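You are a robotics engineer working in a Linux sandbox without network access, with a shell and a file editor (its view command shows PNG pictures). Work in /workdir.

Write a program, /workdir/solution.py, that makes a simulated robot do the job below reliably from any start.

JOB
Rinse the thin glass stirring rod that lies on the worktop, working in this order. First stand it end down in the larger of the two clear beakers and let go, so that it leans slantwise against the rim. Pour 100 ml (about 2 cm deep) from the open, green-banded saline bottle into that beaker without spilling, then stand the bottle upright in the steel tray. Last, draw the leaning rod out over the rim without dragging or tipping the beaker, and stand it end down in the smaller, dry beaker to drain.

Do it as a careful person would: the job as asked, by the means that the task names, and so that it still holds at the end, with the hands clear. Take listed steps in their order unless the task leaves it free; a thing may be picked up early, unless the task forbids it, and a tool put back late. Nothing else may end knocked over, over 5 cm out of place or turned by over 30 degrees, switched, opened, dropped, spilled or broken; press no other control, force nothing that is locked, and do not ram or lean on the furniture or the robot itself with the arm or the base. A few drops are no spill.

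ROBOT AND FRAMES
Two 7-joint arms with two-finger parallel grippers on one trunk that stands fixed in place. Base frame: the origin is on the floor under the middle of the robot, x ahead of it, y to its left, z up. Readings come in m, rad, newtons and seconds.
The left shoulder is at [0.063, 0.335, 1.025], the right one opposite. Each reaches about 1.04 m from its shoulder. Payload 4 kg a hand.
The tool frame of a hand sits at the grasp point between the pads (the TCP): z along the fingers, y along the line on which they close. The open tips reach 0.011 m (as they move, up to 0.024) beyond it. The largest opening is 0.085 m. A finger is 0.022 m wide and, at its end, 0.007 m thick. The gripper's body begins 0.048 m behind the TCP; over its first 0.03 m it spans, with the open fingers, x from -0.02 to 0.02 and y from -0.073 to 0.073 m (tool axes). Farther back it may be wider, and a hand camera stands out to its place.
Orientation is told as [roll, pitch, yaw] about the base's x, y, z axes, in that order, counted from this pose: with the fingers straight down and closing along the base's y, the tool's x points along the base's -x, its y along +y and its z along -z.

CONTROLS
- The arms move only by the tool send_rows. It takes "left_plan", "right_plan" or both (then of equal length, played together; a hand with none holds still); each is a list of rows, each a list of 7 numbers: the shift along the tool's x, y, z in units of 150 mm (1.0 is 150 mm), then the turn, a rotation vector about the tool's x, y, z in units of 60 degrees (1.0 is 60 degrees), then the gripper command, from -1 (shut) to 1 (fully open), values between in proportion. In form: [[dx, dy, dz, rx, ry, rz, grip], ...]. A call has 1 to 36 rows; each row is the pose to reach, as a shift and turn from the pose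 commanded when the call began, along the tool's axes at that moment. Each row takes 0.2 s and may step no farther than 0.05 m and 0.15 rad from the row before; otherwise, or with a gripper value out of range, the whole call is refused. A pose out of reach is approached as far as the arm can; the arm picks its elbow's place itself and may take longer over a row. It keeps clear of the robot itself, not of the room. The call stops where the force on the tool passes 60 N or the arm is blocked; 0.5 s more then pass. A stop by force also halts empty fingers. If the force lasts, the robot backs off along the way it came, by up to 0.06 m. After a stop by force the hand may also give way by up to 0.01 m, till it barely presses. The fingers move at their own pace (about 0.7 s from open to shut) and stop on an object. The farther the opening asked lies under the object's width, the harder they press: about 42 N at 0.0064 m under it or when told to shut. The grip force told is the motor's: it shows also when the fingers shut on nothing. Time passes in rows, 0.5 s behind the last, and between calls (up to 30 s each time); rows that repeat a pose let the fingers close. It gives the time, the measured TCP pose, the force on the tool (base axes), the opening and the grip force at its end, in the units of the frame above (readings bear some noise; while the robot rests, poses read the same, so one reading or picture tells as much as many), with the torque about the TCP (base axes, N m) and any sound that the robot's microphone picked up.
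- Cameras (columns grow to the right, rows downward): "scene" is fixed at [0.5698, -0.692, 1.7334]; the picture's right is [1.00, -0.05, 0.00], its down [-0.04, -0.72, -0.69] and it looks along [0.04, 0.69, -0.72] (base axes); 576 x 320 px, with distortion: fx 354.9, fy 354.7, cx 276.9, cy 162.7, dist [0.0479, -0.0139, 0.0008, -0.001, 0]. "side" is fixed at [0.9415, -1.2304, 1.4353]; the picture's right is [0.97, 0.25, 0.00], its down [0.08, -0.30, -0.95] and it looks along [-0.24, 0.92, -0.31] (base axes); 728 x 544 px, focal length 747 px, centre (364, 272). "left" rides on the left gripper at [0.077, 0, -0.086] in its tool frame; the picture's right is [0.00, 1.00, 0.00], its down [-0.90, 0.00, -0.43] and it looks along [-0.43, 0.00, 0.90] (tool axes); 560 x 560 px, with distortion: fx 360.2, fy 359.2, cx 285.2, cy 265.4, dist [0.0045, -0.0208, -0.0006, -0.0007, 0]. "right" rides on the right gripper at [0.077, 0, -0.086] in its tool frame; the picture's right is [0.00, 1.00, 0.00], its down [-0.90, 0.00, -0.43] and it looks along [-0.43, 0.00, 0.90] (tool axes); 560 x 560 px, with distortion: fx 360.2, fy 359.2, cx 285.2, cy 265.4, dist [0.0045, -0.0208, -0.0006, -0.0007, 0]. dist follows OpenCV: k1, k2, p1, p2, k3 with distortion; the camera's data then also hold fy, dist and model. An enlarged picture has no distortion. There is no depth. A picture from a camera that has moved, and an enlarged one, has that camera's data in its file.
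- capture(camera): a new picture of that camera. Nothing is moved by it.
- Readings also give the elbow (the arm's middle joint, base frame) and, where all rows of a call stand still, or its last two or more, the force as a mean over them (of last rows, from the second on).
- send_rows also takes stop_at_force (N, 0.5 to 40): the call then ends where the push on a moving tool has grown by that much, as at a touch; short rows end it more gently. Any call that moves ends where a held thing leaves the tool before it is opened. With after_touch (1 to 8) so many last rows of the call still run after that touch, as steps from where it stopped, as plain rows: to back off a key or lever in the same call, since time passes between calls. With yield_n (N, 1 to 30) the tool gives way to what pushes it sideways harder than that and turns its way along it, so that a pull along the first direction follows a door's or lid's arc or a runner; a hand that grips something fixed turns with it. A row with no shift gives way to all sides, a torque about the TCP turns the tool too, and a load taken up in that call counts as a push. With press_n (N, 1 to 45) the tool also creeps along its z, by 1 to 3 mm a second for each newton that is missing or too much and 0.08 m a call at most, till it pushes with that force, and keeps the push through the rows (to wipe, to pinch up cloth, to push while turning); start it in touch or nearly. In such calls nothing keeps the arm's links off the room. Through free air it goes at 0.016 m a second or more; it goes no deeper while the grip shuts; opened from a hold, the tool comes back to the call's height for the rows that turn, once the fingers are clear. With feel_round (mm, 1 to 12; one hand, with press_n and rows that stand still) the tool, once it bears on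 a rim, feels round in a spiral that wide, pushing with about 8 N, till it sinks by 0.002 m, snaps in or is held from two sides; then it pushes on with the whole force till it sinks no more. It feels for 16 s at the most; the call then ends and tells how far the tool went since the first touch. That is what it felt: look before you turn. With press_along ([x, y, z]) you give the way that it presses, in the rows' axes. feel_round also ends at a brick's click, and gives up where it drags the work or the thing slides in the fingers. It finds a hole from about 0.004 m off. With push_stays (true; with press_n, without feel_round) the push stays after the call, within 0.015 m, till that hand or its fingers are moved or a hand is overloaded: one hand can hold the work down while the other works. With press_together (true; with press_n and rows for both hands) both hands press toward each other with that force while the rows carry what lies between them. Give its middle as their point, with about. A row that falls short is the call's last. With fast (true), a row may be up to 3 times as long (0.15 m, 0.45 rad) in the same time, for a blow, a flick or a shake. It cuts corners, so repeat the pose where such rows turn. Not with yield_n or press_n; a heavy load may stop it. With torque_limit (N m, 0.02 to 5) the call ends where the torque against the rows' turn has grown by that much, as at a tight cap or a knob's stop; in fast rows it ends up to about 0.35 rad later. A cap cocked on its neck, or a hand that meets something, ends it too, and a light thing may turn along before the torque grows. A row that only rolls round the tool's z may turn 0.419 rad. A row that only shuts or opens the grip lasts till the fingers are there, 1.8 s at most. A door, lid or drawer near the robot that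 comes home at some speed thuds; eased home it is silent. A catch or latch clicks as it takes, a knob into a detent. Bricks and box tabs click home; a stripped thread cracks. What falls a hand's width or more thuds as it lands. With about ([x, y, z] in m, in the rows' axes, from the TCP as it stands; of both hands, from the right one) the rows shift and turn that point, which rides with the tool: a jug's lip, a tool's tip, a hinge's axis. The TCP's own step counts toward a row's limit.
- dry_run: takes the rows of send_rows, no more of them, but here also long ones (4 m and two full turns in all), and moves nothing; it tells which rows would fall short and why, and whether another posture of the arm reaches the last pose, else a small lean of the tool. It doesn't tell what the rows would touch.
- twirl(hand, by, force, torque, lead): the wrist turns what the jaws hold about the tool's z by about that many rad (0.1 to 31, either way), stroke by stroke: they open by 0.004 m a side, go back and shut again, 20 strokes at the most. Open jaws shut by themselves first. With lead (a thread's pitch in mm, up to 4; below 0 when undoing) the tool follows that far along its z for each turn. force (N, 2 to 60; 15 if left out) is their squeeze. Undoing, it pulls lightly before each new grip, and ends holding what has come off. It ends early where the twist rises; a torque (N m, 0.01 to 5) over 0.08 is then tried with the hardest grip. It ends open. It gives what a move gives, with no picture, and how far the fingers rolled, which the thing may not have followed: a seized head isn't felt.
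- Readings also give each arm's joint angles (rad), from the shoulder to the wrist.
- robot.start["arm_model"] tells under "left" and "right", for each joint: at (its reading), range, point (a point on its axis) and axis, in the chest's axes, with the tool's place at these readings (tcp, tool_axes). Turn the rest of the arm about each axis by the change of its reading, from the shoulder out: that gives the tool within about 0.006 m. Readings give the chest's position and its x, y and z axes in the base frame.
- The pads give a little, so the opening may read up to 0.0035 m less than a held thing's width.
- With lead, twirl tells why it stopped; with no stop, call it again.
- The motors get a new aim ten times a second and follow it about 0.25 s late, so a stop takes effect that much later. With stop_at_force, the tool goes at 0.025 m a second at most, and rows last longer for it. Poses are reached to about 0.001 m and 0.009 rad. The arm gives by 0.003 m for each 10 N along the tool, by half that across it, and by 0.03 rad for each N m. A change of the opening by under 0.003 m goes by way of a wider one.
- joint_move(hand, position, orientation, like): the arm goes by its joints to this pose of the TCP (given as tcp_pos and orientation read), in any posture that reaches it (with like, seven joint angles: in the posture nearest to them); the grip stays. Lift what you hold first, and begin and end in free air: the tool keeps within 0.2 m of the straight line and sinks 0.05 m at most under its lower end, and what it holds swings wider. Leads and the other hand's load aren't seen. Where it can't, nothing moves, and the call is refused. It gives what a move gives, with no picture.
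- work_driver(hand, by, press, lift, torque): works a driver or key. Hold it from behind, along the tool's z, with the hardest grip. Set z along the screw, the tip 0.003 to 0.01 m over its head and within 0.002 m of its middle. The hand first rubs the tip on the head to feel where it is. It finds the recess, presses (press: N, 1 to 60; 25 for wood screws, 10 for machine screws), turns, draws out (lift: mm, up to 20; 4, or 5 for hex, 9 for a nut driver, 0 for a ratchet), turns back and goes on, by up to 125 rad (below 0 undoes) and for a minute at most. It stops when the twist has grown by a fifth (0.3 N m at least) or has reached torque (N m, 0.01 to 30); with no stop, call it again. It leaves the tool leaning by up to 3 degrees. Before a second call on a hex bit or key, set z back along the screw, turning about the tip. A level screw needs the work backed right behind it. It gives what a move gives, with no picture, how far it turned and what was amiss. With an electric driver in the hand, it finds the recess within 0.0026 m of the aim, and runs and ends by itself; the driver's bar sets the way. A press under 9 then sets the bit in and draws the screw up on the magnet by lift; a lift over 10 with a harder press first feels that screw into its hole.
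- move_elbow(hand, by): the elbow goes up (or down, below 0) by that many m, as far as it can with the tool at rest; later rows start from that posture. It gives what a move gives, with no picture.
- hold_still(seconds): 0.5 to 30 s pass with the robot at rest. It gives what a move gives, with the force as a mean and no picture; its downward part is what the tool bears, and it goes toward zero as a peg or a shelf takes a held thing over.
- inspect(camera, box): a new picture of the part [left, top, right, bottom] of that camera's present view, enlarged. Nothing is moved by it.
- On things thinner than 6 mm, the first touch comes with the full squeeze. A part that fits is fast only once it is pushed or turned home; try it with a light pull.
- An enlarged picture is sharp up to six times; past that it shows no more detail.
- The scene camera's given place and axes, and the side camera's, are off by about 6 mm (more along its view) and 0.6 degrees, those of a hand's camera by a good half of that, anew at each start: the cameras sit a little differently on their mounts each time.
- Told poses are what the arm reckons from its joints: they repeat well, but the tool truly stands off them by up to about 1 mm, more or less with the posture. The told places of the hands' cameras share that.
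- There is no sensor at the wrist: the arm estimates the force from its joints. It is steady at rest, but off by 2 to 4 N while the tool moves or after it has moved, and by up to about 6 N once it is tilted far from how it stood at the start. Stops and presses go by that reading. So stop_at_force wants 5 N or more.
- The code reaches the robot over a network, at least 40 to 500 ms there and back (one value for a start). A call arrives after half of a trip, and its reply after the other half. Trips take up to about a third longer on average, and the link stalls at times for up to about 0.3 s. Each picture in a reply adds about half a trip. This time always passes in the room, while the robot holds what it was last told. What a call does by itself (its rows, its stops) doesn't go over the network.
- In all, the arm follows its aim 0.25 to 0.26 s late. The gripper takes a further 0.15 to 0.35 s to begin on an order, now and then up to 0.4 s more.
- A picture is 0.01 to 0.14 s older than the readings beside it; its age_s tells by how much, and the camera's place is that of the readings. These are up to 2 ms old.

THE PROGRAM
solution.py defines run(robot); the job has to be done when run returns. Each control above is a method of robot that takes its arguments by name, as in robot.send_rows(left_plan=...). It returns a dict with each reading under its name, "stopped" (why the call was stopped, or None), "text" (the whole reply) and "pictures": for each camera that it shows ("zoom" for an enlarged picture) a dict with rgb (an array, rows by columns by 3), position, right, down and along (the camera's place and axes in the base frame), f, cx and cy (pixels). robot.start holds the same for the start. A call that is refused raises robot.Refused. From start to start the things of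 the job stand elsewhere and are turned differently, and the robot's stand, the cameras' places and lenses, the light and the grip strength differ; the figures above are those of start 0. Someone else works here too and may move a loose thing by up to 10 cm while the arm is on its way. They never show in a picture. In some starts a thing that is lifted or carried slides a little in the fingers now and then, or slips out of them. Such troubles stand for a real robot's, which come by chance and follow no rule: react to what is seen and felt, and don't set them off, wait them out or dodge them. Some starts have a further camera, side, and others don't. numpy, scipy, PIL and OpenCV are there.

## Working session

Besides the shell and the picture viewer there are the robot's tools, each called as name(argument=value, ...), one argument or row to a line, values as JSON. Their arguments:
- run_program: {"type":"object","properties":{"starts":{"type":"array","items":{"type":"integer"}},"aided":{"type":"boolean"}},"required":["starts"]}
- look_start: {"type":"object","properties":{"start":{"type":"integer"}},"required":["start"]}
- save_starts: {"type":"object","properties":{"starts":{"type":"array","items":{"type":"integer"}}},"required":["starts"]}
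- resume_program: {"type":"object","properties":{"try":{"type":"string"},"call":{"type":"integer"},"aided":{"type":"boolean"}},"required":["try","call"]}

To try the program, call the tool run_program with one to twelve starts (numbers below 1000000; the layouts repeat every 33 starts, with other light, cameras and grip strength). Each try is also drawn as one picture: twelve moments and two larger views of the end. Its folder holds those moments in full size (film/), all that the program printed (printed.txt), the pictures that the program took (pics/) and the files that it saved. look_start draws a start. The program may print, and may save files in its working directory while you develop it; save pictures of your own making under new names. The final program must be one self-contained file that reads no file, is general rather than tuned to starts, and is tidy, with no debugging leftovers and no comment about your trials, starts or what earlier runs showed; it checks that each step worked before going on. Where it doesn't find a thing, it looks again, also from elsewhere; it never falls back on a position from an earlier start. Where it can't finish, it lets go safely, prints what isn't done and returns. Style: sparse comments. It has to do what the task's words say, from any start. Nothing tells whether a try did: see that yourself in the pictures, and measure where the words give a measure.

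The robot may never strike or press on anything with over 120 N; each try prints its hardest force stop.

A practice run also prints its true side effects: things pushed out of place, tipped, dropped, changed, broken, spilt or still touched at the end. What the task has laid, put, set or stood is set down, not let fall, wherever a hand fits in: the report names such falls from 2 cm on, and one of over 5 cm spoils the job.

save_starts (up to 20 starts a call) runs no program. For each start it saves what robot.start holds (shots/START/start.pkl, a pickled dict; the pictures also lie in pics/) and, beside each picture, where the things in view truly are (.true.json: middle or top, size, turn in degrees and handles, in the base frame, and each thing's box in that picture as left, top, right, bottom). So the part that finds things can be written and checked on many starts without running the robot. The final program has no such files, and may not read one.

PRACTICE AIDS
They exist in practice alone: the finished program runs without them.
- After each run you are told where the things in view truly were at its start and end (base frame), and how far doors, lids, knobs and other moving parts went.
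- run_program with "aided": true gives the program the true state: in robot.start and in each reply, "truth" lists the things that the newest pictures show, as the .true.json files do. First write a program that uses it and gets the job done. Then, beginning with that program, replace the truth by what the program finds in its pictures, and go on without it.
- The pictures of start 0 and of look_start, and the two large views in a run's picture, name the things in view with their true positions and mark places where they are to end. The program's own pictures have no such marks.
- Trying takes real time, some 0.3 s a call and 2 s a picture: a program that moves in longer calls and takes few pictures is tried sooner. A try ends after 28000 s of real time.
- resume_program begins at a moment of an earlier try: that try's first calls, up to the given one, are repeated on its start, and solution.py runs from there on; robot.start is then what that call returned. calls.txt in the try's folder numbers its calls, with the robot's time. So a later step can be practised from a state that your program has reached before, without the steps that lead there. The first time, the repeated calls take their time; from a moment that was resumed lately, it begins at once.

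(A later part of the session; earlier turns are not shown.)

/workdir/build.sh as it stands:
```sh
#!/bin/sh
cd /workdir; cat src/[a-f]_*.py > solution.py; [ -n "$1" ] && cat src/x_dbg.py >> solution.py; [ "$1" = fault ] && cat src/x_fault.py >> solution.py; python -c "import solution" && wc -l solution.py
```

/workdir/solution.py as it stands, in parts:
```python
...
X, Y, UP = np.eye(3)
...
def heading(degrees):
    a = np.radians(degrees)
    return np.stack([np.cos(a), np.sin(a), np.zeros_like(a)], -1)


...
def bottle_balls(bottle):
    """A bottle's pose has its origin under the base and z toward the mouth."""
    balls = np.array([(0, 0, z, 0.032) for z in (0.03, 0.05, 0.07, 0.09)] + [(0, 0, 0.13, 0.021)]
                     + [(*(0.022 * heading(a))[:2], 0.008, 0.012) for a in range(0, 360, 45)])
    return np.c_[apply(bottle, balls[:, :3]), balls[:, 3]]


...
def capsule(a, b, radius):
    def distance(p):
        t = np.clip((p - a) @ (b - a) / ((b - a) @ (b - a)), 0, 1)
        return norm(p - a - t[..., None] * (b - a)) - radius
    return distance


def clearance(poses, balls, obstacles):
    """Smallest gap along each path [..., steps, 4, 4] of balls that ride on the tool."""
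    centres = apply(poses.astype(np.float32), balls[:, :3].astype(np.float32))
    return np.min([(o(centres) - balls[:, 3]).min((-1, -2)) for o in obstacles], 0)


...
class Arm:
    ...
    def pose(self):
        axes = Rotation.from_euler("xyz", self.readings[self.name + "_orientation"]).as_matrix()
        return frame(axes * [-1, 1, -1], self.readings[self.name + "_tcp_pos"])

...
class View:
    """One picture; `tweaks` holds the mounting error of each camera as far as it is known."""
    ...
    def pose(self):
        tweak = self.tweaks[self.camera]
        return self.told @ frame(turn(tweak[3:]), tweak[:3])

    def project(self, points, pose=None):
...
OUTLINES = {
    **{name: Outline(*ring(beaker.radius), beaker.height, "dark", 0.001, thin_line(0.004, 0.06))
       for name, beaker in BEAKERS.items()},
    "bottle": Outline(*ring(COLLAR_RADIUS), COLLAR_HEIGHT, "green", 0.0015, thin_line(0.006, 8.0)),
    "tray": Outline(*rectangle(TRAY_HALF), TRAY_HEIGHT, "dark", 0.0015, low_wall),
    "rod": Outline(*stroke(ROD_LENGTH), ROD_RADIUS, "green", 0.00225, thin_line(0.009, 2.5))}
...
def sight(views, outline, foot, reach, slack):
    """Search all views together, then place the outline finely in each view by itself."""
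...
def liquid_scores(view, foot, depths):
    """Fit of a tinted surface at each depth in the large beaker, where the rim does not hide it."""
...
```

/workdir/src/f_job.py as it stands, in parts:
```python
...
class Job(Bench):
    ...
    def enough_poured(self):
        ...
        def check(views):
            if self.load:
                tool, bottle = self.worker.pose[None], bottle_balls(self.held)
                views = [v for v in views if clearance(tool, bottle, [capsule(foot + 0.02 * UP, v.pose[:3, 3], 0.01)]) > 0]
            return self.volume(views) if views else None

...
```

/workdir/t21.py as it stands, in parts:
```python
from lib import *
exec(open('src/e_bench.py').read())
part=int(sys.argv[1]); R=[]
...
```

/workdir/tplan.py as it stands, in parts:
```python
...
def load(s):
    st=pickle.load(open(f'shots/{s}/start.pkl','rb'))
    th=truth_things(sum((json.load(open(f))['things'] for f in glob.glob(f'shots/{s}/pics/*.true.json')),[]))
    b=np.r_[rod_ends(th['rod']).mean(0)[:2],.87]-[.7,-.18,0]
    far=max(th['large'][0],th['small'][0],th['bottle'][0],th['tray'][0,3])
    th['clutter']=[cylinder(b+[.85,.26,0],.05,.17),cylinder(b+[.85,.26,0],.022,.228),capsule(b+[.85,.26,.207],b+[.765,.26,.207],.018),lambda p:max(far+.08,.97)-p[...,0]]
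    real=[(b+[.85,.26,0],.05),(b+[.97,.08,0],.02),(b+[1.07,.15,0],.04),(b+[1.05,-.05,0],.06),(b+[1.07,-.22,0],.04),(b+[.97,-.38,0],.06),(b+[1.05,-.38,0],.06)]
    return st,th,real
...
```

```bash
cd /workdir && ./build.sh && awk 'length > 120 {print FILENAME": "FNR": "length}' solution.py; python -m pyflakes solution.py 2>&1 | head; python -m pycodestyle --max-line-length=120 solution.py 2>&1 | head; grep -n -B3 -A2 '^# ------' solution.py; ps aux | grep tplan | head -3
python - <<'E'
import ast,re
src=open('/workdir/solution.py').read()
t=ast.parse(src)
names=set()
for n in ast.walk(t):
    if isinstance(n,(ast.FunctionDef,ast.ClassDef)): names.add(n.name)
    elif isinstance(n,ast.Name) and isinstance(n.ctx,ast.Store): names.add(n.id)
    elif isinstance(n,ast.Attribute) and isinstance(n.ctx,ast.Store): names.add(n.attr)
    elif isinstance(n,ast.arg): names.add(n.arg)
    elif isinstance(n,ast.alias): names.add(n.asname or n.name)
for k in sorted(names):
    if len(re.findall(r'\b'+re.escape(k)+r'\b',src))<2: print('once:',k)
# unused locals
for f in ast.walk(t):
    if isinstance(f,ast.FunctionDef):
        st={n.id for n in ast.walk(f) if isinstance(n,ast.Name) and isinstance(n.ctx,ast.Store)}|{a.arg for a in f.args.args}
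        ld={n.id for n in ast.walk(f) if isinstance(n,ast.Name) and isinstance(n.ctx,ast.Load)}
        u=st-ld-{'_','self'}
        if u: print(f.name,u)
E
```

```text
1491 solution.py
solution.py: 1355: 123
python3.13: No module named pyflakes
python3.13: No module named pycodestyle
39-    """The step cannot be done with the thing held as it is."""
40-
41-
42:# ---------------------------------------------------------------- geometry
43-
44-def norm(v):
--
122-    return np.stack(out, -3)
123-
124-
125:# ---------------------------------------------------------------- shapes
126-
127-def hand_balls(opening):
--
188-    return np.where(gap < least, np.inf, 4 * np.clip((ample - gap) / (ample - least), 0, 1) ** 2)
189-
190-
191:# ---------------------------------------------------------------- arms
192-
193-class Arm:
--
341-                raise Trouble(f"the {self.name} arm stopped: {stopped}")
342-
343-
344:# ---------------------------------------------------------------- pictures
345-
346-class View:
--
385-        return ndimage.map_coordinates(image, places, order=1, cval=np.nan)
386-
387-
388:# ---------------------------------------------------------------- level outlines
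389-
390-Outline = namedtuple("Outline", "points normals yaws height channel blur relief")
--
515-    return dict(zip(names, unpack(least_squares(residuals, start, x_scale="jac", max_nfev=40).x)))
516-
517-
518:# ---------------------------------------------------------------- things in space
519-
520-def combinations(*ranges):
--
663-    return obstacles
664-
665-
666:# ---------------------------------------------------------------- planning
667-
668-Option = namedtuple("Option", "cost path info")
--
966-
967-
968-
969:# ---------------------------------------------------------------- keeping track of the worktop
970-
971-AREA_MIDDLE, AREA_REACH = np.array([0.76, 0.0]), np.array([0.32, 0.52])
--
1151-        return depths[np.argmax(sum(sharp))] * np.pi * BORE_RADIUS ** 2 * 1e6 if sharp else None
1152-
1153-
1154:# ---------------------------------------------------------------- the job
1155-
1156-def kept_ml(tilt):
agent     6356  0.0  0.1   5260  4168 ?        S    15:57   0:00 sh -c python tplan.py 0 '[-1,5,6]'; python tplan.py 1 '[-1,5,6]'; echo finished
agent     6837  0.0  0.0   4320  2696 ?        S    16:24   0:00 grep tplan
```

```bash
cd /workdir && python - <<'E'
p='src/f_job.py'
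s=open(p).read()
old='''            if self.load:
                tool, bottle = self.worker.pose[None], bottle_balls(self.held)
                views = [v for v in views if clearance(tool, bottle, [capsule(foot + 0.02 * UP, v.pose[:3, 3], 0.01)]) > 0]
'''
new='''            if self.load:
                tool, bottle, liquid = self.worker.pose[None], bottle_balls(self.held), foot + 0.02 * UP
                views = [v for v in views if clearance(tool, bottle, [capsule(liquid, v.pose[:3, 3], 0.01)]) > 0]
'''
assert old in s
open(p,'w').write(s.replace(old,new))
p='src/d_plan.py'
s=open(p).read()
open(p,'w').write(s.rstrip('\n')+'\n\n')
p='src/e_bench.py'
s=open(p).read()
print(repr(s[:20]))
E
./build.sh; sed -n 962,972p solution.py; tail -c 200 solution.py | cat -A | tail -3
```

```text
'\n# -----------------'
1490 solution.py
            steps = [picks, later.rod_draws("large")]
            steps += [step(picks[0].info) if picks else [] for step in (later.pours, later.bottle_stands)]
            costs[azimuth] = sum(options[0].cost if options else 15 for options in steps)
        return {azimuth: cost - min(costs.values()) for azimuth, cost in costs.items()}


# ---------------------------------------------------------------- keeping track of the worktop

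AREA_MIDDLE, AREA_REACH = np.array([0.76, 0.0]), np.array([0.32, 0.52])
STATIONS = [((0.54, 0.0, 1.38), 35), ((0.58, 0.36, 1.32), -35), ((0.42, 0.2, 1.33), 0)]
PERCH = (0.44, 0.44, 1.5), 0
            print("Not done: " + "; ".join(title for title, _, _ in steps[done:]))$
            return$
    print("Done")$
```

run_program(
  starts=[20000,20001,20002,20003,20004,20005,20006,20007,20008,20009,20010],
)

```text
start 20000: the program ran to its end; ended at 310 s after 154 calls; force stops 0; side effects: none; picture: runs/018_start20000/film.png
truly, at the start (base frame, m): glass stirring rod middle [0.7, -0.13, 0.873], turned 180.0 degrees; waste beaker middle [0.735, 0.123, 0.927], turned -68.0 degrees; saline bottle middle [0.666, 0.248, 0.941], turned 153.0 degrees; spare steel tray top [0.837, -0.318, 0.873], turned 98.0 degrees; lab beaker middle [0.856, 0.19, 0.917], turned -13.0 degrees
truly, at the end (base frame, m): glass stirring rod middle [0.853, 0.165, 0.959], turned -67.0 degrees; waste beaker middle [0.736, 0.121, 0.927], turned -67.0 degrees; saline bottle middle [0.841, -0.315, 0.945], turned 153.0 degrees; spare steel tray top [0.837, -0.318, 0.873], turned 98.0 degrees; lab beaker middle [0.856, 0.19, 0.917], turned -13.0 degrees; water dispenser pump middle [0.837, 0.31, 1.075], slid to -0.0 (shut 0.0, open 0.024); water dispenser bottle middle [0.85, 0.31, 0.958], turned 180.0 degrees; bottle cap middle [0.97, 0.13, 0.878], turned 180.0 degrees; measuring cylinder middle [1.07, 0.2, 0.995], turned 180.0 degrees; funnel middle [1.05, 0.0, 0.932], turned 180.0 degrees
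truly, parts that move: water dispenser pump slides from 0 (shut) to 24 (open) mm: -0 at the start, -0 to -0 on the way, -0 at the end; right checking bench door turns from 0 (shut) to 108 (open) degrees: 0 at the start, 0 to 0 on the way, 0 at the end; dial turns from 0 (shut) to 355 (open) degrees: 0 at the start, 0 to 0 on the way, 0 at the end
In the beaker: 65 ml
In the beaker: 88 ml
In the beaker: 94 ml
Done

start 20001: the program ran to its end; ended at 302 s after 165 calls; force stops 0; side effects: none; picture: runs/018_start20001/film.png
truly, at the start (base frame, m): glass stirring rod middle [0.65, -0.18, 0.873], turned 180.0 degrees; waste beaker middle [0.851, -0.028, 0.927], turned 106.0 degrees; saline bottle middle [0.691, 0.153, 0.941], turned -169.0 degrees; spare steel tray top [0.79, -0.189, 0.873], turned -7.0 degrees; lab beaker middle [0.927, 0.159, 0.917], turned 2.0 degrees
truly, at the end (base frame, m): glass stirring rod middle [0.931, 0.134, 0.959], turned 20.0 degrees; waste beaker middle [0.851, -0.028, 0.927], turned 106.0 degrees; saline bottle middle [0.791, -0.188, 0.945], turned -168.0 degrees; spare steel tray top [0.79, -0.189, 0.873], turned -7.0 degrees; lab beaker middle [0.927, 0.159, 0.917], turned 2.0 degrees; water dispenser pump middle [0.787, 0.26, 1.075], slid to -0.0 (shut 0.0, open 0.024); measuring cylinder middle [1.02, 0.15, 0.995], turned 180.0 degrees; water dispenser bottle middle [0.8, 0.26, 0.958], turned 180.0 degrees; bottle cap middle [0.92, 0.08, 0.878], turned 180.0 degrees; funnel middle [1.0, -0.05, 0.932], turned 180.0 degrees; spare steel tray middle [0.79, -0.189, 0.879], turned -7.0 degrees; rubber stamp middle [1.02, -0.22, 0.909], turned 180.0 degrees
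truly, parts that move: water dispenser pump slides from 0 (shut) to 24 (open) mm: -0 at the start, -0 to -0 on the way, -0 at the end; right checking bench door turns from 0 (shut) to 108 (open) degrees: 0 at the start, 0 to 0 on the way, 0 at the end
In the beaker: 52 ml
In the beaker: 92 ml
In the beaker: 101 ml
Done

start 20002: the program ran to its end; ended at 303 s after 162 calls; force stops 0; side effects: none; picture: runs/018_start20002/film.png
truly, at the start (base frame, m): glass stirring rod middle [0.65, -0.18, 0.873], turned 180.0 degrees; waste beaker middle [0.814, -0.013, 0.927], turned -159.0 degrees; saline bottle middle [0.727, 0.111, 0.941], turned -77.0 degrees; spare steel tray top [0.791, -0.36, 0.873], turned -96.0 degrees; lab beaker middle [0.852, 0.159, 0.917], turned 177.0 degrees
truly, at the end (base frame, m): glass stirring rod middle [0.863, 0.137, 0.959], turned 24.0 degrees; waste beaker middle [0.814, -0.012, 0.927], turned -159.0 degrees; saline bottle middle [0.793, -0.358, 0.945], turned -76.0 degrees; spare steel tray top [0.791, -0.36, 0.873], turned -96.0 degrees; lab beaker middle [0.852, 0.159, 0.917], turned 177.0 degrees; water dispenser pump middle [0.787, 0.26, 1.075], slid to -0.0 (shut 0.0, open 0.024); water dispenser bottle middle [0.8, 0.26, 0.958], turned 180.0 degrees; measuring cylinder middle [1.02, 0.15, 0.995], turned 180.0 degrees; bottle cap middle [0.92, 0.08, 0.878], turned 180.0 degrees; funnel middle [1.0, -0.05, 0.932], turned 180.0 degrees
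truly, parts that move: water dispenser pump slides from 0 (shut) to 24 (open) mm: -0 at the start, -0 to -0 on the way, -0 at the end; right checking bench door turns from 0 (shut) to 108 (open) degrees: 0 at the start, 0 to 0 on the way, 0 at the end; dial turns from 0 (shut) to 355 (open) degrees: 0 at the start, 0 to 0 on the way, 0 at the end
In the beaker: 50 ml
In the beaker: 90 ml
In the beaker: 95 ml
Done

start 20003: the program ran to its end; ended at 350 s after 155 calls; force stops 0; side effects: none; picture: runs/018_start20003/film.png
truly, at the start (base frame, m): glass stirring rod middle [0.65, -0.18, 0.873], turned 180.0 degrees; waste beaker middle [0.603, 0.018, 0.927], turned -1.0 degrees; saline bottle middle [0.617, 0.313, 0.941], turned 36.0 degrees; spare steel tray top [0.753, -0.296, 0.873], turned -86.0 degrees; lab beaker middle [0.836, 0.106, 0.917], turned -16.0 degrees
truly, at the end (base frame, m): glass stirring rod middle [0.849, 0.084, 0.96], turned 22.0 degrees; waste beaker middle [0.603, 0.018, 0.927], turned -1.0 degrees; saline bottle middle [0.754, -0.296, 0.945], turned 25.0 degrees; spare steel tray top [0.753, -0.296, 0.873], turned -86.0 degrees; lab beaker middle [0.836, 0.106, 0.917], turned -16.0 degrees; water dispenser pump middle [0.787, 0.26, 1.075], slid to -0.0 (shut 0.0, open 0.024); water dispenser bottle middle [0.8, 0.26, 0.958], turned 180.0 degrees; bottle cap middle [0.92, 0.08, 0.878], turned 180.0 degrees; measuring cylinder middle [1.02, 0.15, 0.995], turned 180.0 degrees; funnel middle [1.0, -0.05, 0.932], turned 180.0 degrees
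truly, parts that move: water dispenser pump slides from 0 (shut) to 24 (open) mm: -0 at the start, -0 to -0 on the way, -0 at the end; right checking bench door turns from 0 (shut) to 108 (open) degrees: 0 at the start, 0 to 0 on the way, 0 at the end; dial turns from 0 (shut) to 355 (open) degrees: 0 at the start, 0 to 0 on the way, 0 at the end
In the beaker: 57 ml
In the beaker: 90 ml
In the beaker: 101 ml
Done

start 20004: the program ran to its end; ended at 268 s after 149 calls; force stops 0; side effects: none; picture: runs/018_start20004/film.png
truly, at the start (base frame, m): glass stirring rod middle [0.65, -0.13, 0.873], turned 180.0 degrees; waste beaker middle [0.696, 0.07, 0.927], turned 86.0 degrees; saline bottle middle [0.556, 0.148, 0.941], turned -16.0 degrees; spare steel tray top [0.735, -0.221, 0.873], turned -90.0 degrees; lab beaker middle [0.839, 0.167, 0.917], turned -19.0 degrees
truly, at the end (base frame, m): glass stirring rod middle [0.854, 0.146, 0.96], turned 40.0 degrees; waste beaker middle [0.696, 0.07, 0.927], turned 86.0 degrees; saline bottle middle [0.737, -0.221, 0.945], turned -30.0 degrees; spare steel tray top [0.735, -0.221, 0.873], turned -90.0 degrees; lab beaker middle [0.839, 0.167, 0.917], turned -19.0 degrees; water dispenser pump middle [0.787, 0.31, 1.075], slid to -0.0 (shut 0.0, open 0.024); water dispenser bottle middle [0.8, 0.31, 0.958], turned 180.0 degrees; measuring cylinder middle [1.02, 0.2, 0.995], turned 180.0 degrees; bottle cap middle [0.92, 0.13, 0.878], turned 180.0 degrees; funnel middle [1.0, 0.0, 0.932], turned 180.0 degrees
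truly, parts that move: water dispenser pump slides from 0 (shut) to 24 (open) mm: -0 at the start, -0 to -0 on the way, -0 at the end; right checking bench door turns from 0 (shut) to 108 (open) degrees: 0 at the start, 0 to 0 on the way, 0 at the end
In the beaker: 51 ml
In the beaker: 94 ml
Done

start 20005: the program ran to its end; ended at 364 s after 167 calls; force stops 0; side effects: none; picture: runs/018_start20005/film.png
truly, at the start (base frame, m): glass stirring rod middle [0.65, -0.18, 0.873], turned 180.0 degrees; waste beaker middle [0.714, -0.064, 0.927], turned -176.0 degrees; saline bottle middle [0.602, 0.094, 0.941], turned 11.0 degrees; spare steel tray top [0.85, -0.222, 0.873], turned -90.0 degrees; lab beaker middle [0.818, 0.088, 0.917], turned 153.0 degrees
truly, at the end (base frame, m): glass stirring rod middle [0.811, 0.065, 0.96], turned -32.0 degrees; waste beaker middle [0.714, -0.064, 0.927], turned -176.0 degrees; saline bottle middle [0.849, -0.221, 0.945], turned 23.0 degrees; spare steel tray top [0.85, -0.222, 0.873], turned -90.0 degrees; lab beaker middle [0.818, 0.088, 0.917], turned 153.0 degrees; water dispenser pump middle [0.787, 0.26, 1.075], slid to -0.0 (shut 0.0, open 0.024); water dispenser bottle middle [0.8, 0.26, 0.958], turned 180.0 degrees; bottle cap middle [0.92, 0.08, 0.878], turned 180.0 degrees; measuring cylinder middle [1.02, 0.15, 0.995], turned 180.0 degrees; funnel middle [1.0, -0.05, 0.932], turned 180.0 degrees; spare steel tray middle [0.85, -0.222, 0.879], turned -90.0 degrees
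truly, parts that move: water dispenser pump slides from 0 (shut) to 24 (open) mm: -0 at the start, -0 to -0 on the way, -0 at the end; right checking bench door turns from 0 (shut) to 108 (open) degrees: 0 at the start, 0 to 0 on the way, 0 at the end
In the beaker: 59 ml
In the beaker: 90 ml
In the beaker: 90 ml
In the beaker: 106 ml
Done

start 20006: the program ran to its end; ended at 368 s after 180 calls; force stops 0; side effects: none; picture: runs/018_start20006/film.png
truly, at the start (base frame, m): glass stirring rod middle [0.65, -0.13, 0.873], turned 180.0 degrees; waste beaker middle [0.651, 0.059, 0.927], turned -3.0 degrees; saline bottle middle [0.623, 0.16, 0.941], turned -130.0 degrees; spare steel tray top [0.85, -0.172, 0.873], turned -90.0 degrees; lab beaker middle [0.819, 0.083, 0.917], turned 102.0 degrees
truly, at the end (base frame, m): glass stirring rod middle [0.823, 0.109, 0.959], turned -2.0 degrees; waste beaker middle [0.651, 0.059, 0.927], turned -3.0 degrees; saline bottle middle [0.852, -0.173, 0.945], turned -90.0 degrees; spare steel tray top [0.85, -0.172, 0.873], turned -90.0 degrees; lab beaker middle [0.819, 0.083, 0.917], turned 102.0 degrees; water dispenser pump middle [0.787, 0.31, 1.075], slid to -0.0 (shut 0.0, open 0.024); water dispenser bottle middle [0.8, 0.31, 0.958], turned 180.0 degrees; bottle cap middle [0.92, 0.13, 0.878], turned 180.0 degrees; measuring cylinder middle [1.02, 0.2, 0.995], turned 180.0 degrees; funnel middle [1.0, 0.0, 0.932], turned 180.0 degrees
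truly, parts that move: water dispenser pump slides from 0 (shut) to 24 (open) mm: -0 at the start, -0 to -0 on the way, -0 at the end; right checking bench door turns from 0 (shut) to 108 (open) degrees: 0 at the start, 0 to 0 on the way, 0 at the end
In the beaker: 46 ml
In the beaker: 94 ml
Could not stand the bottle in the tray: the tray was not seen
Done

start 20007: the program ran to its end; ended at 331 s after 143 calls; force stops 0; side effects: none; picture: runs/018_start20007/film.png
truly, at the start (base frame, m): glass stirring rod middle [0.7, -0.23, 0.873], turned 180.0 degrees; waste beaker middle [0.614, 0.031, 0.927], turned 21.0 degrees; saline bottle middle [0.76, 0.059, 0.941], turned -49.0 degrees; spare steel tray top [0.855, -0.307, 0.873], turned 89.0 degrees; lab beaker middle [0.872, 0.083, 0.917], turned 13.0 degrees
truly, at the end (base frame, m): glass stirring rod middle [0.886, 0.062, 0.96], turned -44.0 degrees; waste beaker middle [0.614, 0.031, 0.927], turned 21.0 degrees; saline bottle middle [0.857, -0.305, 0.945], turned -69.0 degrees; spare steel tray top [0.855, -0.307, 0.873], turned 89.0 degrees; lab beaker middle [0.872, 0.083, 0.917], turned 13.0 degrees; water dispenser pump middle [0.837, 0.21, 1.075], slid to -0.0 (shut 0.0, open 0.024); water dispenser bottle middle [0.85, 0.21, 0.958], turned 180.0 degrees; measuring cylinder middle [1.07, 0.1, 0.995], turned 180.0 degrees; bottle cap middle [0.97, 0.03, 0.878], turned 180.0 degrees; funnel middle [1.05, -0.1, 0.932], turned 180.0 degrees
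truly, parts that move: water dispenser pump slides from 0 (shut) to 24 (open) mm: -0 at the start, -0 to -0 on the way, -0 at the end; right checking bench door turns from 0 (shut) to 108 (open) degrees: 0 at the start, 0 to 0 on the way, 0 at the end; dial turns from 0 (shut) to 355 (open) degrees: 0 at the start, 0 to 0 on the way, 0 at the end
In the beaker: 46 ml
In the beaker: 94 ml
Done

start 20008: the program ran to its end; ended at 330 s after 155 calls; force stops 0; side effects: none; picture: runs/018_start20008/film.png
truly, at the start (base frame, m): glass stirring rod middle [0.65, -0.23, 0.873], turned 180.0 degrees; waste beaker middle [0.613, -0.053, 0.927], turned 24.0 degrees; saline bottle middle [0.642, 0.216, 0.941], turned 18.0 degrees; spare steel tray top [0.78, -0.148, 0.873], turned -90.0 degrees; lab beaker middle [0.702, 0.062, 0.917], turned -75.0 degrees
truly, at the end (base frame, m): glass stirring rod middle [0.709, 0.036, 0.959], turned -40.0 degrees; waste beaker middle [0.613, -0.053, 0.927], turned 24.0 degrees; saline bottle middle [0.784, -0.166, 0.945], turned 5.0 degrees; spare steel tray top [0.78, -0.148, 0.873], turned -90.0 degrees; lab beaker middle [0.702, 0.062, 0.917], turned -75.0 degrees; water dispenser pump middle [0.787, 0.21, 1.075], slid to -0.0 (shut 0.0, open 0.024); water dispenser bottle middle [0.8, 0.21, 0.958], turned 180.0 degrees; spare steel tray middle [0.78, -0.148, 0.879], turned -90.0 degrees; bottle cap middle [0.92, 0.03, 0.878], turned 180.0 degrees; measuring cylinder middle [1.02, 0.1, 0.995], turned 180.0 degrees
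truly, parts that move: water dispenser pump slides from 0 (shut) to 24 (open) mm: -0 at the start, -0 to -0 on the way, -0 at the end; right checking bench door turns from 0 (shut) to 108 (open) degrees: 0 at the start, 0 to 0 on the way, 0 at the end
In the beaker: 57 ml
In the beaker: 91 ml
In the beaker: 95 ml
Done

start 20009: the program ran to its end; ended at 302 s after 154 calls; force stops 0; side effects: none; picture: runs/018_start20009/film.png
truly, at the start (base frame, m): glass stirring rod middle [0.7, -0.18, 0.873], turned 180.0 degrees; waste beaker middle [0.686, 0.008, 0.927], turned 127.0 degrees; saline bottle middle [0.717, 0.327, 0.941], turned 41.0 degrees; spare steel tray top [0.878, -0.195, 0.873], turned 179.0 degrees; lab beaker middle [0.87, 0.107, 0.917], turned -82.0 degrees
truly, at the end (base frame, m): glass stirring rod middle [0.883, 0.085, 0.96], turned -12.0 degrees; waste beaker middle [0.686, 0.008, 0.927], turned 127.0 degrees; saline bottle middle [0.875, -0.192, 0.945], turned 36.0 degrees; spare steel tray top [0.878, -0.195, 0.873], turned 179.0 degrees; lab beaker middle [0.87, 0.107, 0.917], turned -82.0 degrees; water dispenser pump middle [0.837, 0.26, 1.075], slid to -0.0 (shut 0.0, open 0.024); water dispenser bottle middle [0.85, 0.26, 0.958], turned 180.0 degrees; bottle cap middle [0.97, 0.08, 0.878], turned 180.0 degrees; measuring cylinder middle [1.07, 0.15, 0.995], turned 180.0 degrees; funnel middle [1.05, -0.05, 0.932], turned 180.0 degrees; spare steel tray middle [0.878, -0.195, 0.879], turned 179.0 degrees
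truly, parts that move: water dispenser pump slides from 0 (shut) to 24 (open) mm: -0 at the start, -0 to -0 on the way, -0 at the end; right checking bench door turns from 0 (shut) to 108 (open) degrees: 0 at the start, 0 to 0 on the way, 0 at the end
In the beaker: 59 ml
In the beaker: 83 ml
In the beaker: 101 ml
Done

start 20010: the program ran to its end; ended at 277 s after 155 calls; force stops 0; side effects: none; picture: runs/018_start20010/film.png
truly, at the start (base frame, m): glass stirring rod middle [0.65, -0.18, 0.873], turned 180.0 degrees; waste beaker middle [0.686, 0.113, 0.927], turned -56.0 degrees; saline bottle middle [0.572, 0.078, 0.941], turned -66.0 degrees; spare steel tray top [0.804, -0.156, 0.873], turned -176.0 degrees; lab beaker middle [0.841, 0.134, 0.917], turned 167.0 degrees
truly, at the end (base frame, m): glass stirring rod middle [0.851, 0.112, 0.96], turned 39.0 degrees; waste beaker middle [0.686, 0.113, 0.927], turned -55.0 degrees; saline bottle middle [0.804, -0.16, 0.945], turned -27.0 degrees; spare steel tray top [0.804, -0.156, 0.873], turned -176.0 degrees; lab beaker middle [0.841, 0.133, 0.917], turned 167.0 degrees; water dispenser pump middle [0.787, 0.26, 1.075], slid to -0.0 (shut 0.0, open 0.024); water dispenser bottle middle [0.8, 0.26, 0.958], turned 180.0 degrees; bottle cap middle [0.92, 0.08, 0.878], turned -180.0 degrees; measuring cylinder middle [1.02, 0.15, 0.995], turned -180.0 degrees; funnel middle [1.0, -0.05, 0.932], turned 180.0 degrees; spare steel tray middle [0.804, -0.156, 0.879], turned -176.0 degrees; rubber stamp middle [1.02, -0.22, 0.909], turned -180.0 degrees
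truly, parts that move: water dispenser pump slides from 0 (shut) to 24 (open) mm: -0 at the start, -0 to -0 on the way, -0 at the end; right checking bench door turns from 0 (shut) to 108 (open) degrees: 0 at the start, 0 to 0 on the way, 0 at the end
In the beaker: 55 ml
In the beaker: 89 ml
In the beaker: 102 ml
Done
```

View /workdir/runs/018_start20005/film.png

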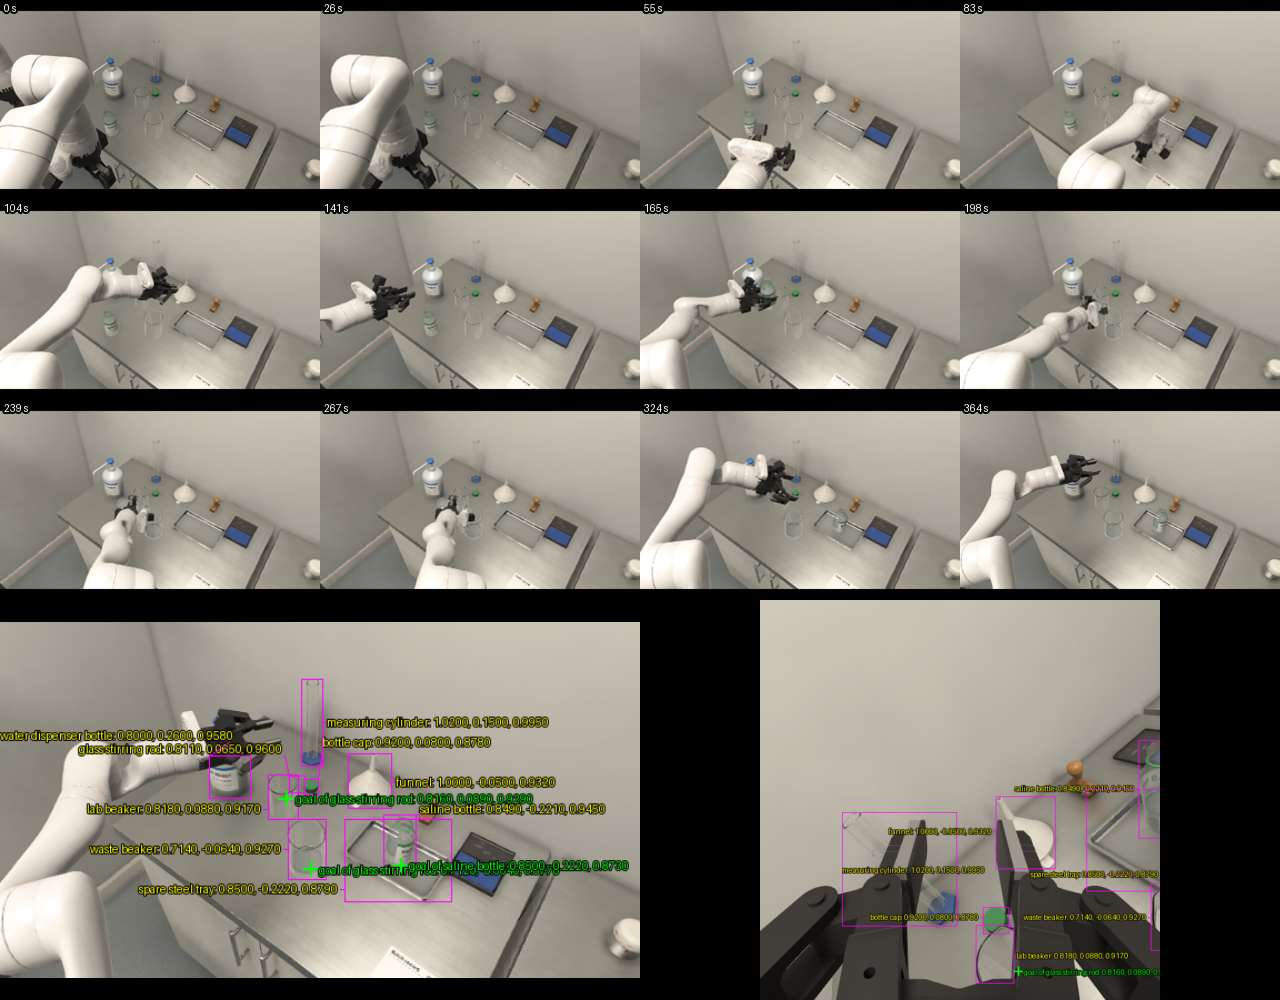

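```bash
cd /workdir && cat lev.py; ls runs/018_start20005 runs/018_start20005/film; ls runs/018_start20005/pics | wc -l; cat /tmp/tplan.txt; df -h /workdir | tail -1
```

```text
from lib import *
ims=[]
for d in sorted(sum((glob.glob('runs/'+p) for p in sys.argv[1:]),[])):
    log=pickle.load(open(d+'/log.pkl','rb')); e=log[-1]
    if e[1]!='side': continue
    ml=[l.split()[-2] for l in open(d+'/trace.txt') if 'In the beaker' in l]
    im=e[2]['rgb'][:,:,::-1].copy(); h,w=im.shape[:2]; im=im[:, (w-h)//2:(w+h)//2]
    g=im.astype(float); lo,hi=np.percentile(g,[1,99.5]); im=np.clip((g-lo)/(hi-lo)*255,0,255).astype(np.uint8).copy()
    cv2.putText(im,d[-3:]+' '+' '.join(ml),(4,24),0,.8,(0,0,255),2); ims.append(im)
cv2.imwrite('v/a.png',mont(ims[:6],3,544))
runs/018_start20005:
calls.txt
film
film.png
pics
printed.txt
solution.py

runs/018_start20005/film:
00_0s.png
01_26s.png
02_55s.png
03_83s.png
04_104s.png
05_141s.png
06_165s.png
07_198s.png
08_239s.png
09_267s.png
10_324s.png
11_364s.png
204
20 6 FAIL drain 6 [('small', array([0.02, 0.08, 0.  ]))] {large: ([0.82, 0.03]), small: ([0.92, 0.29]), bottle: ([ 0.85, -0.17]), tray: ([ 0.85, -0.17]), rod: ([0.81, 0.06])}
3 6 FAIL drain 6 [('small', array([0.01, 0.1 , 0.  ]))] {large: ([ 0.85, -0.03]), small: ([0.94, 0.26]), bottle: ([ 0.79, -0.19]), tray: ([ 0.79, -0.19]), rod: ([ 0.82, -0.01])}
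finished
/dev/vda        252G   12G   70G  15% /
```

```bash
cd /workdir && sed -n 85,135p runs/018_start20005/calls.txt | cut -c1-110; ls runs/018_start20005/pics | sed -n 120,170p | tr '\n' ' '; cat runs/018_start20005/pics/$(ls runs/018_start20005/pics | grep zoom | grep json | tail -1)
```

```text
85 199.9 s inspect
86 200.5 s inspect
87 202.5 s capture
88 207.6 s send_rows
89 212.0 s send_rows
90 217.8 s hold_still
91 220.5 s send_rows
92 224.3 s hold_still
93 224.7 s capture
94 225.2 s inspect
95 225.7 s inspect
96 226.3 s capture
97 226.7 s inspect
98 227.3 s inspect
99 229.7 s capture
100 234.8 s send_rows
101 239.2 s send_rows
102 245.0 s hold_still
103 247.8 s send_rows
104 251.7 s hold_still
105 252.0 s capture
106 252.5 s inspect
107 253.1 s inspect
108 253.7 s capture
109 254.2 s inspect
110 254.7 s inspect
111 257.1 s capture
112 262.3 s send_rows
113 266.7 s send_rows
114 272.5 s hold_still
115 275.2 s send_rows
116 279.0 s hold_still
117 279.3 s capture
118 279.8 s inspect
119 280.3 s inspect
120 284.3 s send_rows
121 284.6 s capture
122 285.1 s inspect
123 285.5 s inspect
124 293.7 s send_rows
125 294.0 s capture
126 294.8 s capture
127 295.3 s inspect
128 295.8 s inspect
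129 298.3 s send_rows
130 299.6 s send_rows
131 304.0 s send_rows
132 306.0 s send_rows
133 308.1 s send_rows
134 308.4 s capture
135 308.9 s inspect
117_zoom.png 118_right.json 118_right.png 119_zoom.json 119_zoom.png 120_zoom.json 120_zoom.png 121_right.json 121_right.png 128_right.json 128_right.png 130_zoom.json 130_zoom.png 131_zoom.json 131_zoom.png 132_right.json 132_right.png 133_zoom.json 133_zoom.png 134_zoom.json 134_zoom.png 135_right.json 135_right.png 142_right.json 142_right.png 143_zoom.json 143_zoom.png 144_zoom.json 144_zoom.png 147_right.json 147_right.png 148_zoom.json 148_zoom.png 149_zoom.json 149_zoom.png 151_right.json 151_right.png 152_right.json 152_right.png 153_zoom.json 153_zoom.png 154_zoom.json 154_zoom.png 161_right.json 161_right.png 162_zoom.json 162_zoom.png 163_zoom.json 163_zoom.png 168_right.json 168_right.png {"position": [0.2297, -0.4262, 1.7297], "right": [0.6065, -0.7951, 0.0], "down": [-0.5769, -0.4401, -0.6881], "along": [0.5471, 0.4173, -0.7256], "f": 1087.0, "cx": 321.1, "cy": 195.4, "age_s": 0.035}
```

```bash
cd /workdir && cat > lev2.py <<'E'
"""Level close-ups of a final run with the 2 cm line drawn (practice tool)."""
import sys,glob,json,os,cv2,numpy as np
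import solution as S
def pics(d):
    calls=[l.split() for l in open(d+'/calls.txt')]
    calls=[c for c in calls if c and c[0].isdigit()]
    last=max(i for i,c in enumerate(calls) if c[3]=='hold_still' and calls[i-2][3]=='hold_still')
    k=sum(c[3]=='inspect' for c in calls[:last])
    z=sorted(glob.glob(d+'/pics/*_zoom.png'))
    return z[k:k+2]
ims=[]
for d in sorted(sum((glob.glob('runs/'+p) for p in sys.argv[1:]),[])):
    ml=[l.split()[-2] for l in open(d+'/printed.txt') if 'In the beaker' in l]
    best=None
    for f in pics(d):
        p=json.load(open(f[:-3]+'json')); p['rgb']=cv2.imread(f)[:,:,::-1]
        v=S.View('c',p,{'c':np.zeros(6)})
        h,w=p['rgb'].shape[:2]
        ray=v.told[:3,:3]@[(w/2-p['cx'])/p['f'],(h/2-p['cy'])/p['f'],1]
        g=v.told[:3,3]+ray*(0.93-v.told[2,3])/ray[2]; g[2]=0.87
        s=S.sight([v],S.OUTLINES['large'],g,0.02,0.003)[0]
        q=S.liquid_scores(v,s.place,np.arange(0,.055,.0002)).max()*(s.score>0.35)
        if best is None or q>best[0]: best=(q,v,s,p)
    q,v,s,p=best
    im=p['rgb'][:,:,::-1].astype(float); lo,hi=np.percentile(im,[15,99]); m=im.mean(-1,keepdims=True)
    im=im*(np.median(m)/np.median(im,(0,1))); im=m+2*(im-im.mean(-1,keepdims=True))
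    im=np.clip((im-lo)/(hi-lo)*200+40,0,255).astype(np.uint8).copy()
    for z,c in ((0.114,(0,255,255)),(0.023,(0,0,255))):
        for u in v.project(s.place+0.040*S.heading(np.arange(0,360,15.))+z*S.UP): cv2.circle(im,tuple(int(x) for x in u),2,c,-1)
    h,w=im.shape[:2]; k=400/max(h,w); im=cv2.resize(im,None,fx=k,fy=k,interpolation=cv2.INTER_AREA)
    o=np.zeros((400,400,3),np.uint8); o[:im.shape[0],:im.shape[1]]=im[:400,:400]
    cv2.putText(o,d[-5:]+' '+ml[-1],(4,22),0,.7,(0,0,255),2); ims.append(o)
while len(ims)%4: ims.append(np.zeros((400,400,3),np.uint8))
cv2.imwrite('v/a.png',np.vstack([np.hstack(ims[i:i+4]) for i in range(0,len(ims),4)]))
E
python lev2.py '018_*'
```

```text
(no output)
```

View /workdir/v/a.png

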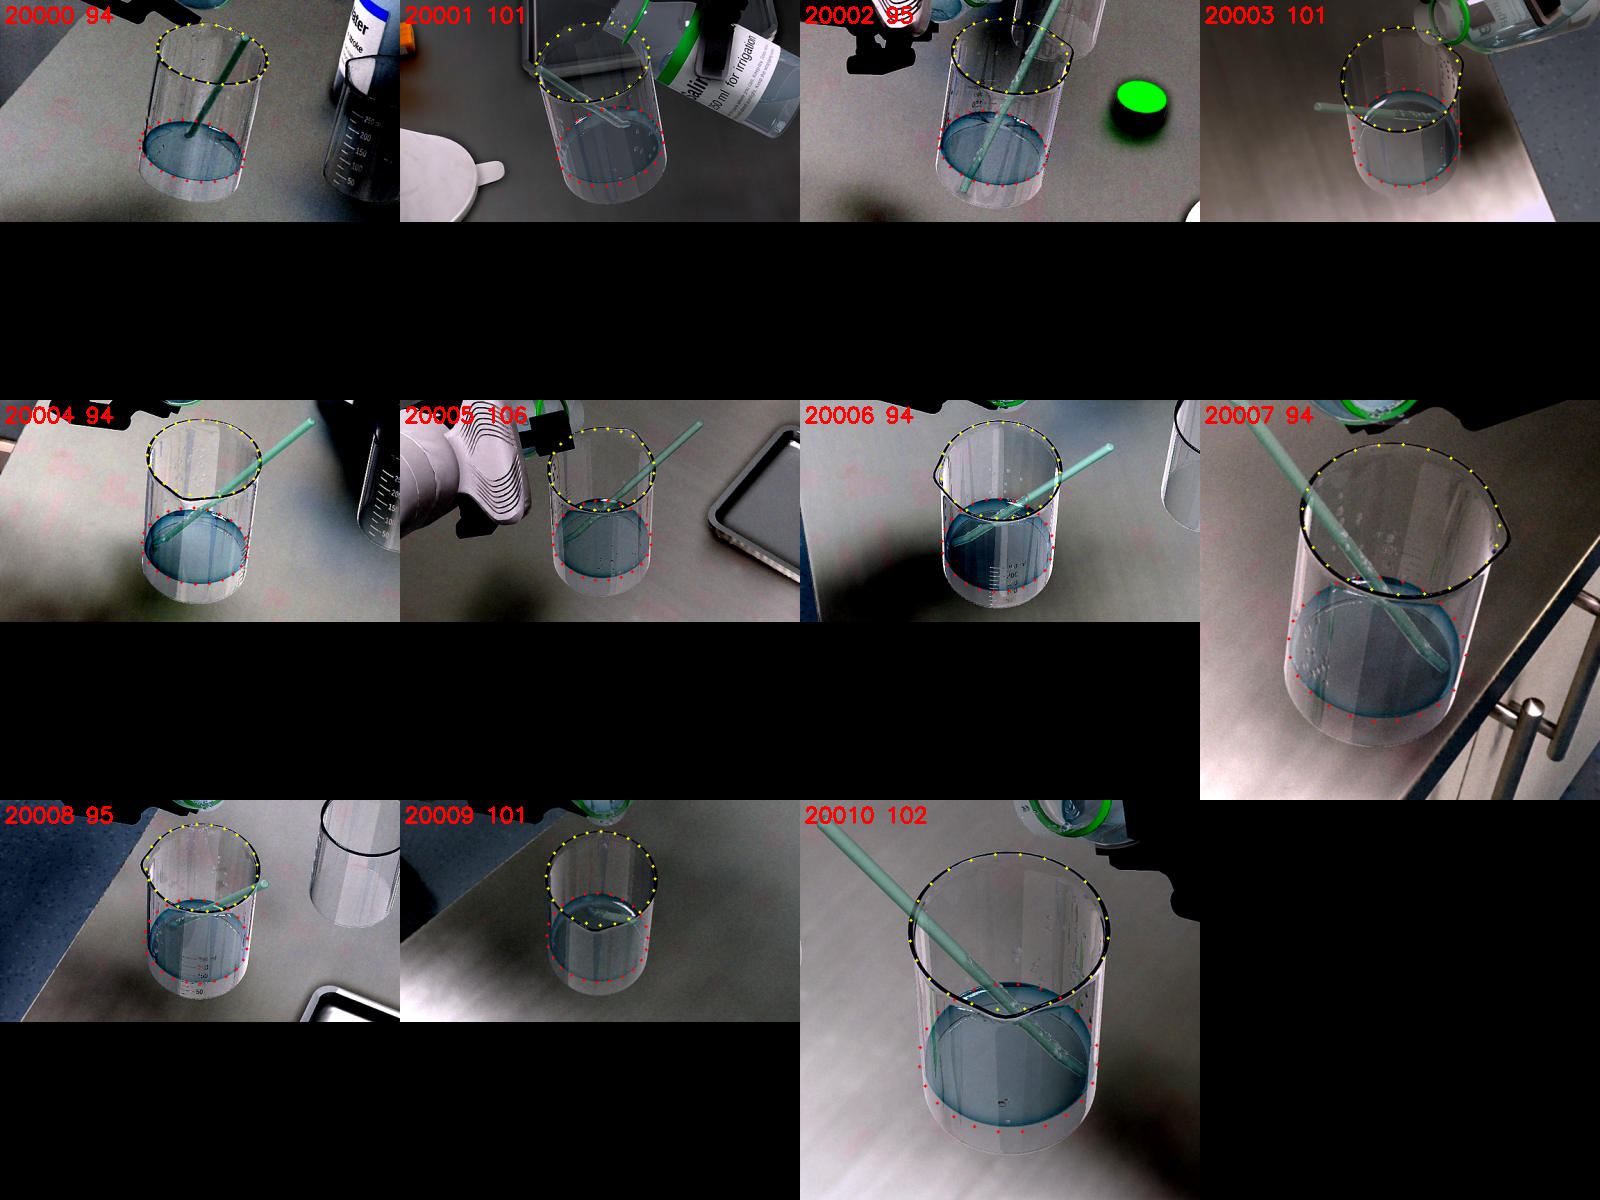

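```bash
cd /workdir && python - <<'E'
import glob,cv2,numpy as np
d='runs/018_start20009'
calls=[l.split() for l in open(d+'/calls.txt')]
calls=[c for c in calls if c and c[0].isdigit()]
last=max(i for i,c in enumerate(calls) if c[3]=='hold_still' and calls[i-2][3]=='hold_still')
k=sum(c[3]=='inspect' for c in calls[:last])
z=sorted(glob.glob(d+'/pics/*_zoom.png'))
a=cv2.imread(z[k]); b=cv2.imread(z[-2])
cv2.imwrite('v/a.png',np.hstack([cv2.resize(x,(480,480)) for x in (a,b)]))
E
```

```text
(no output)
```

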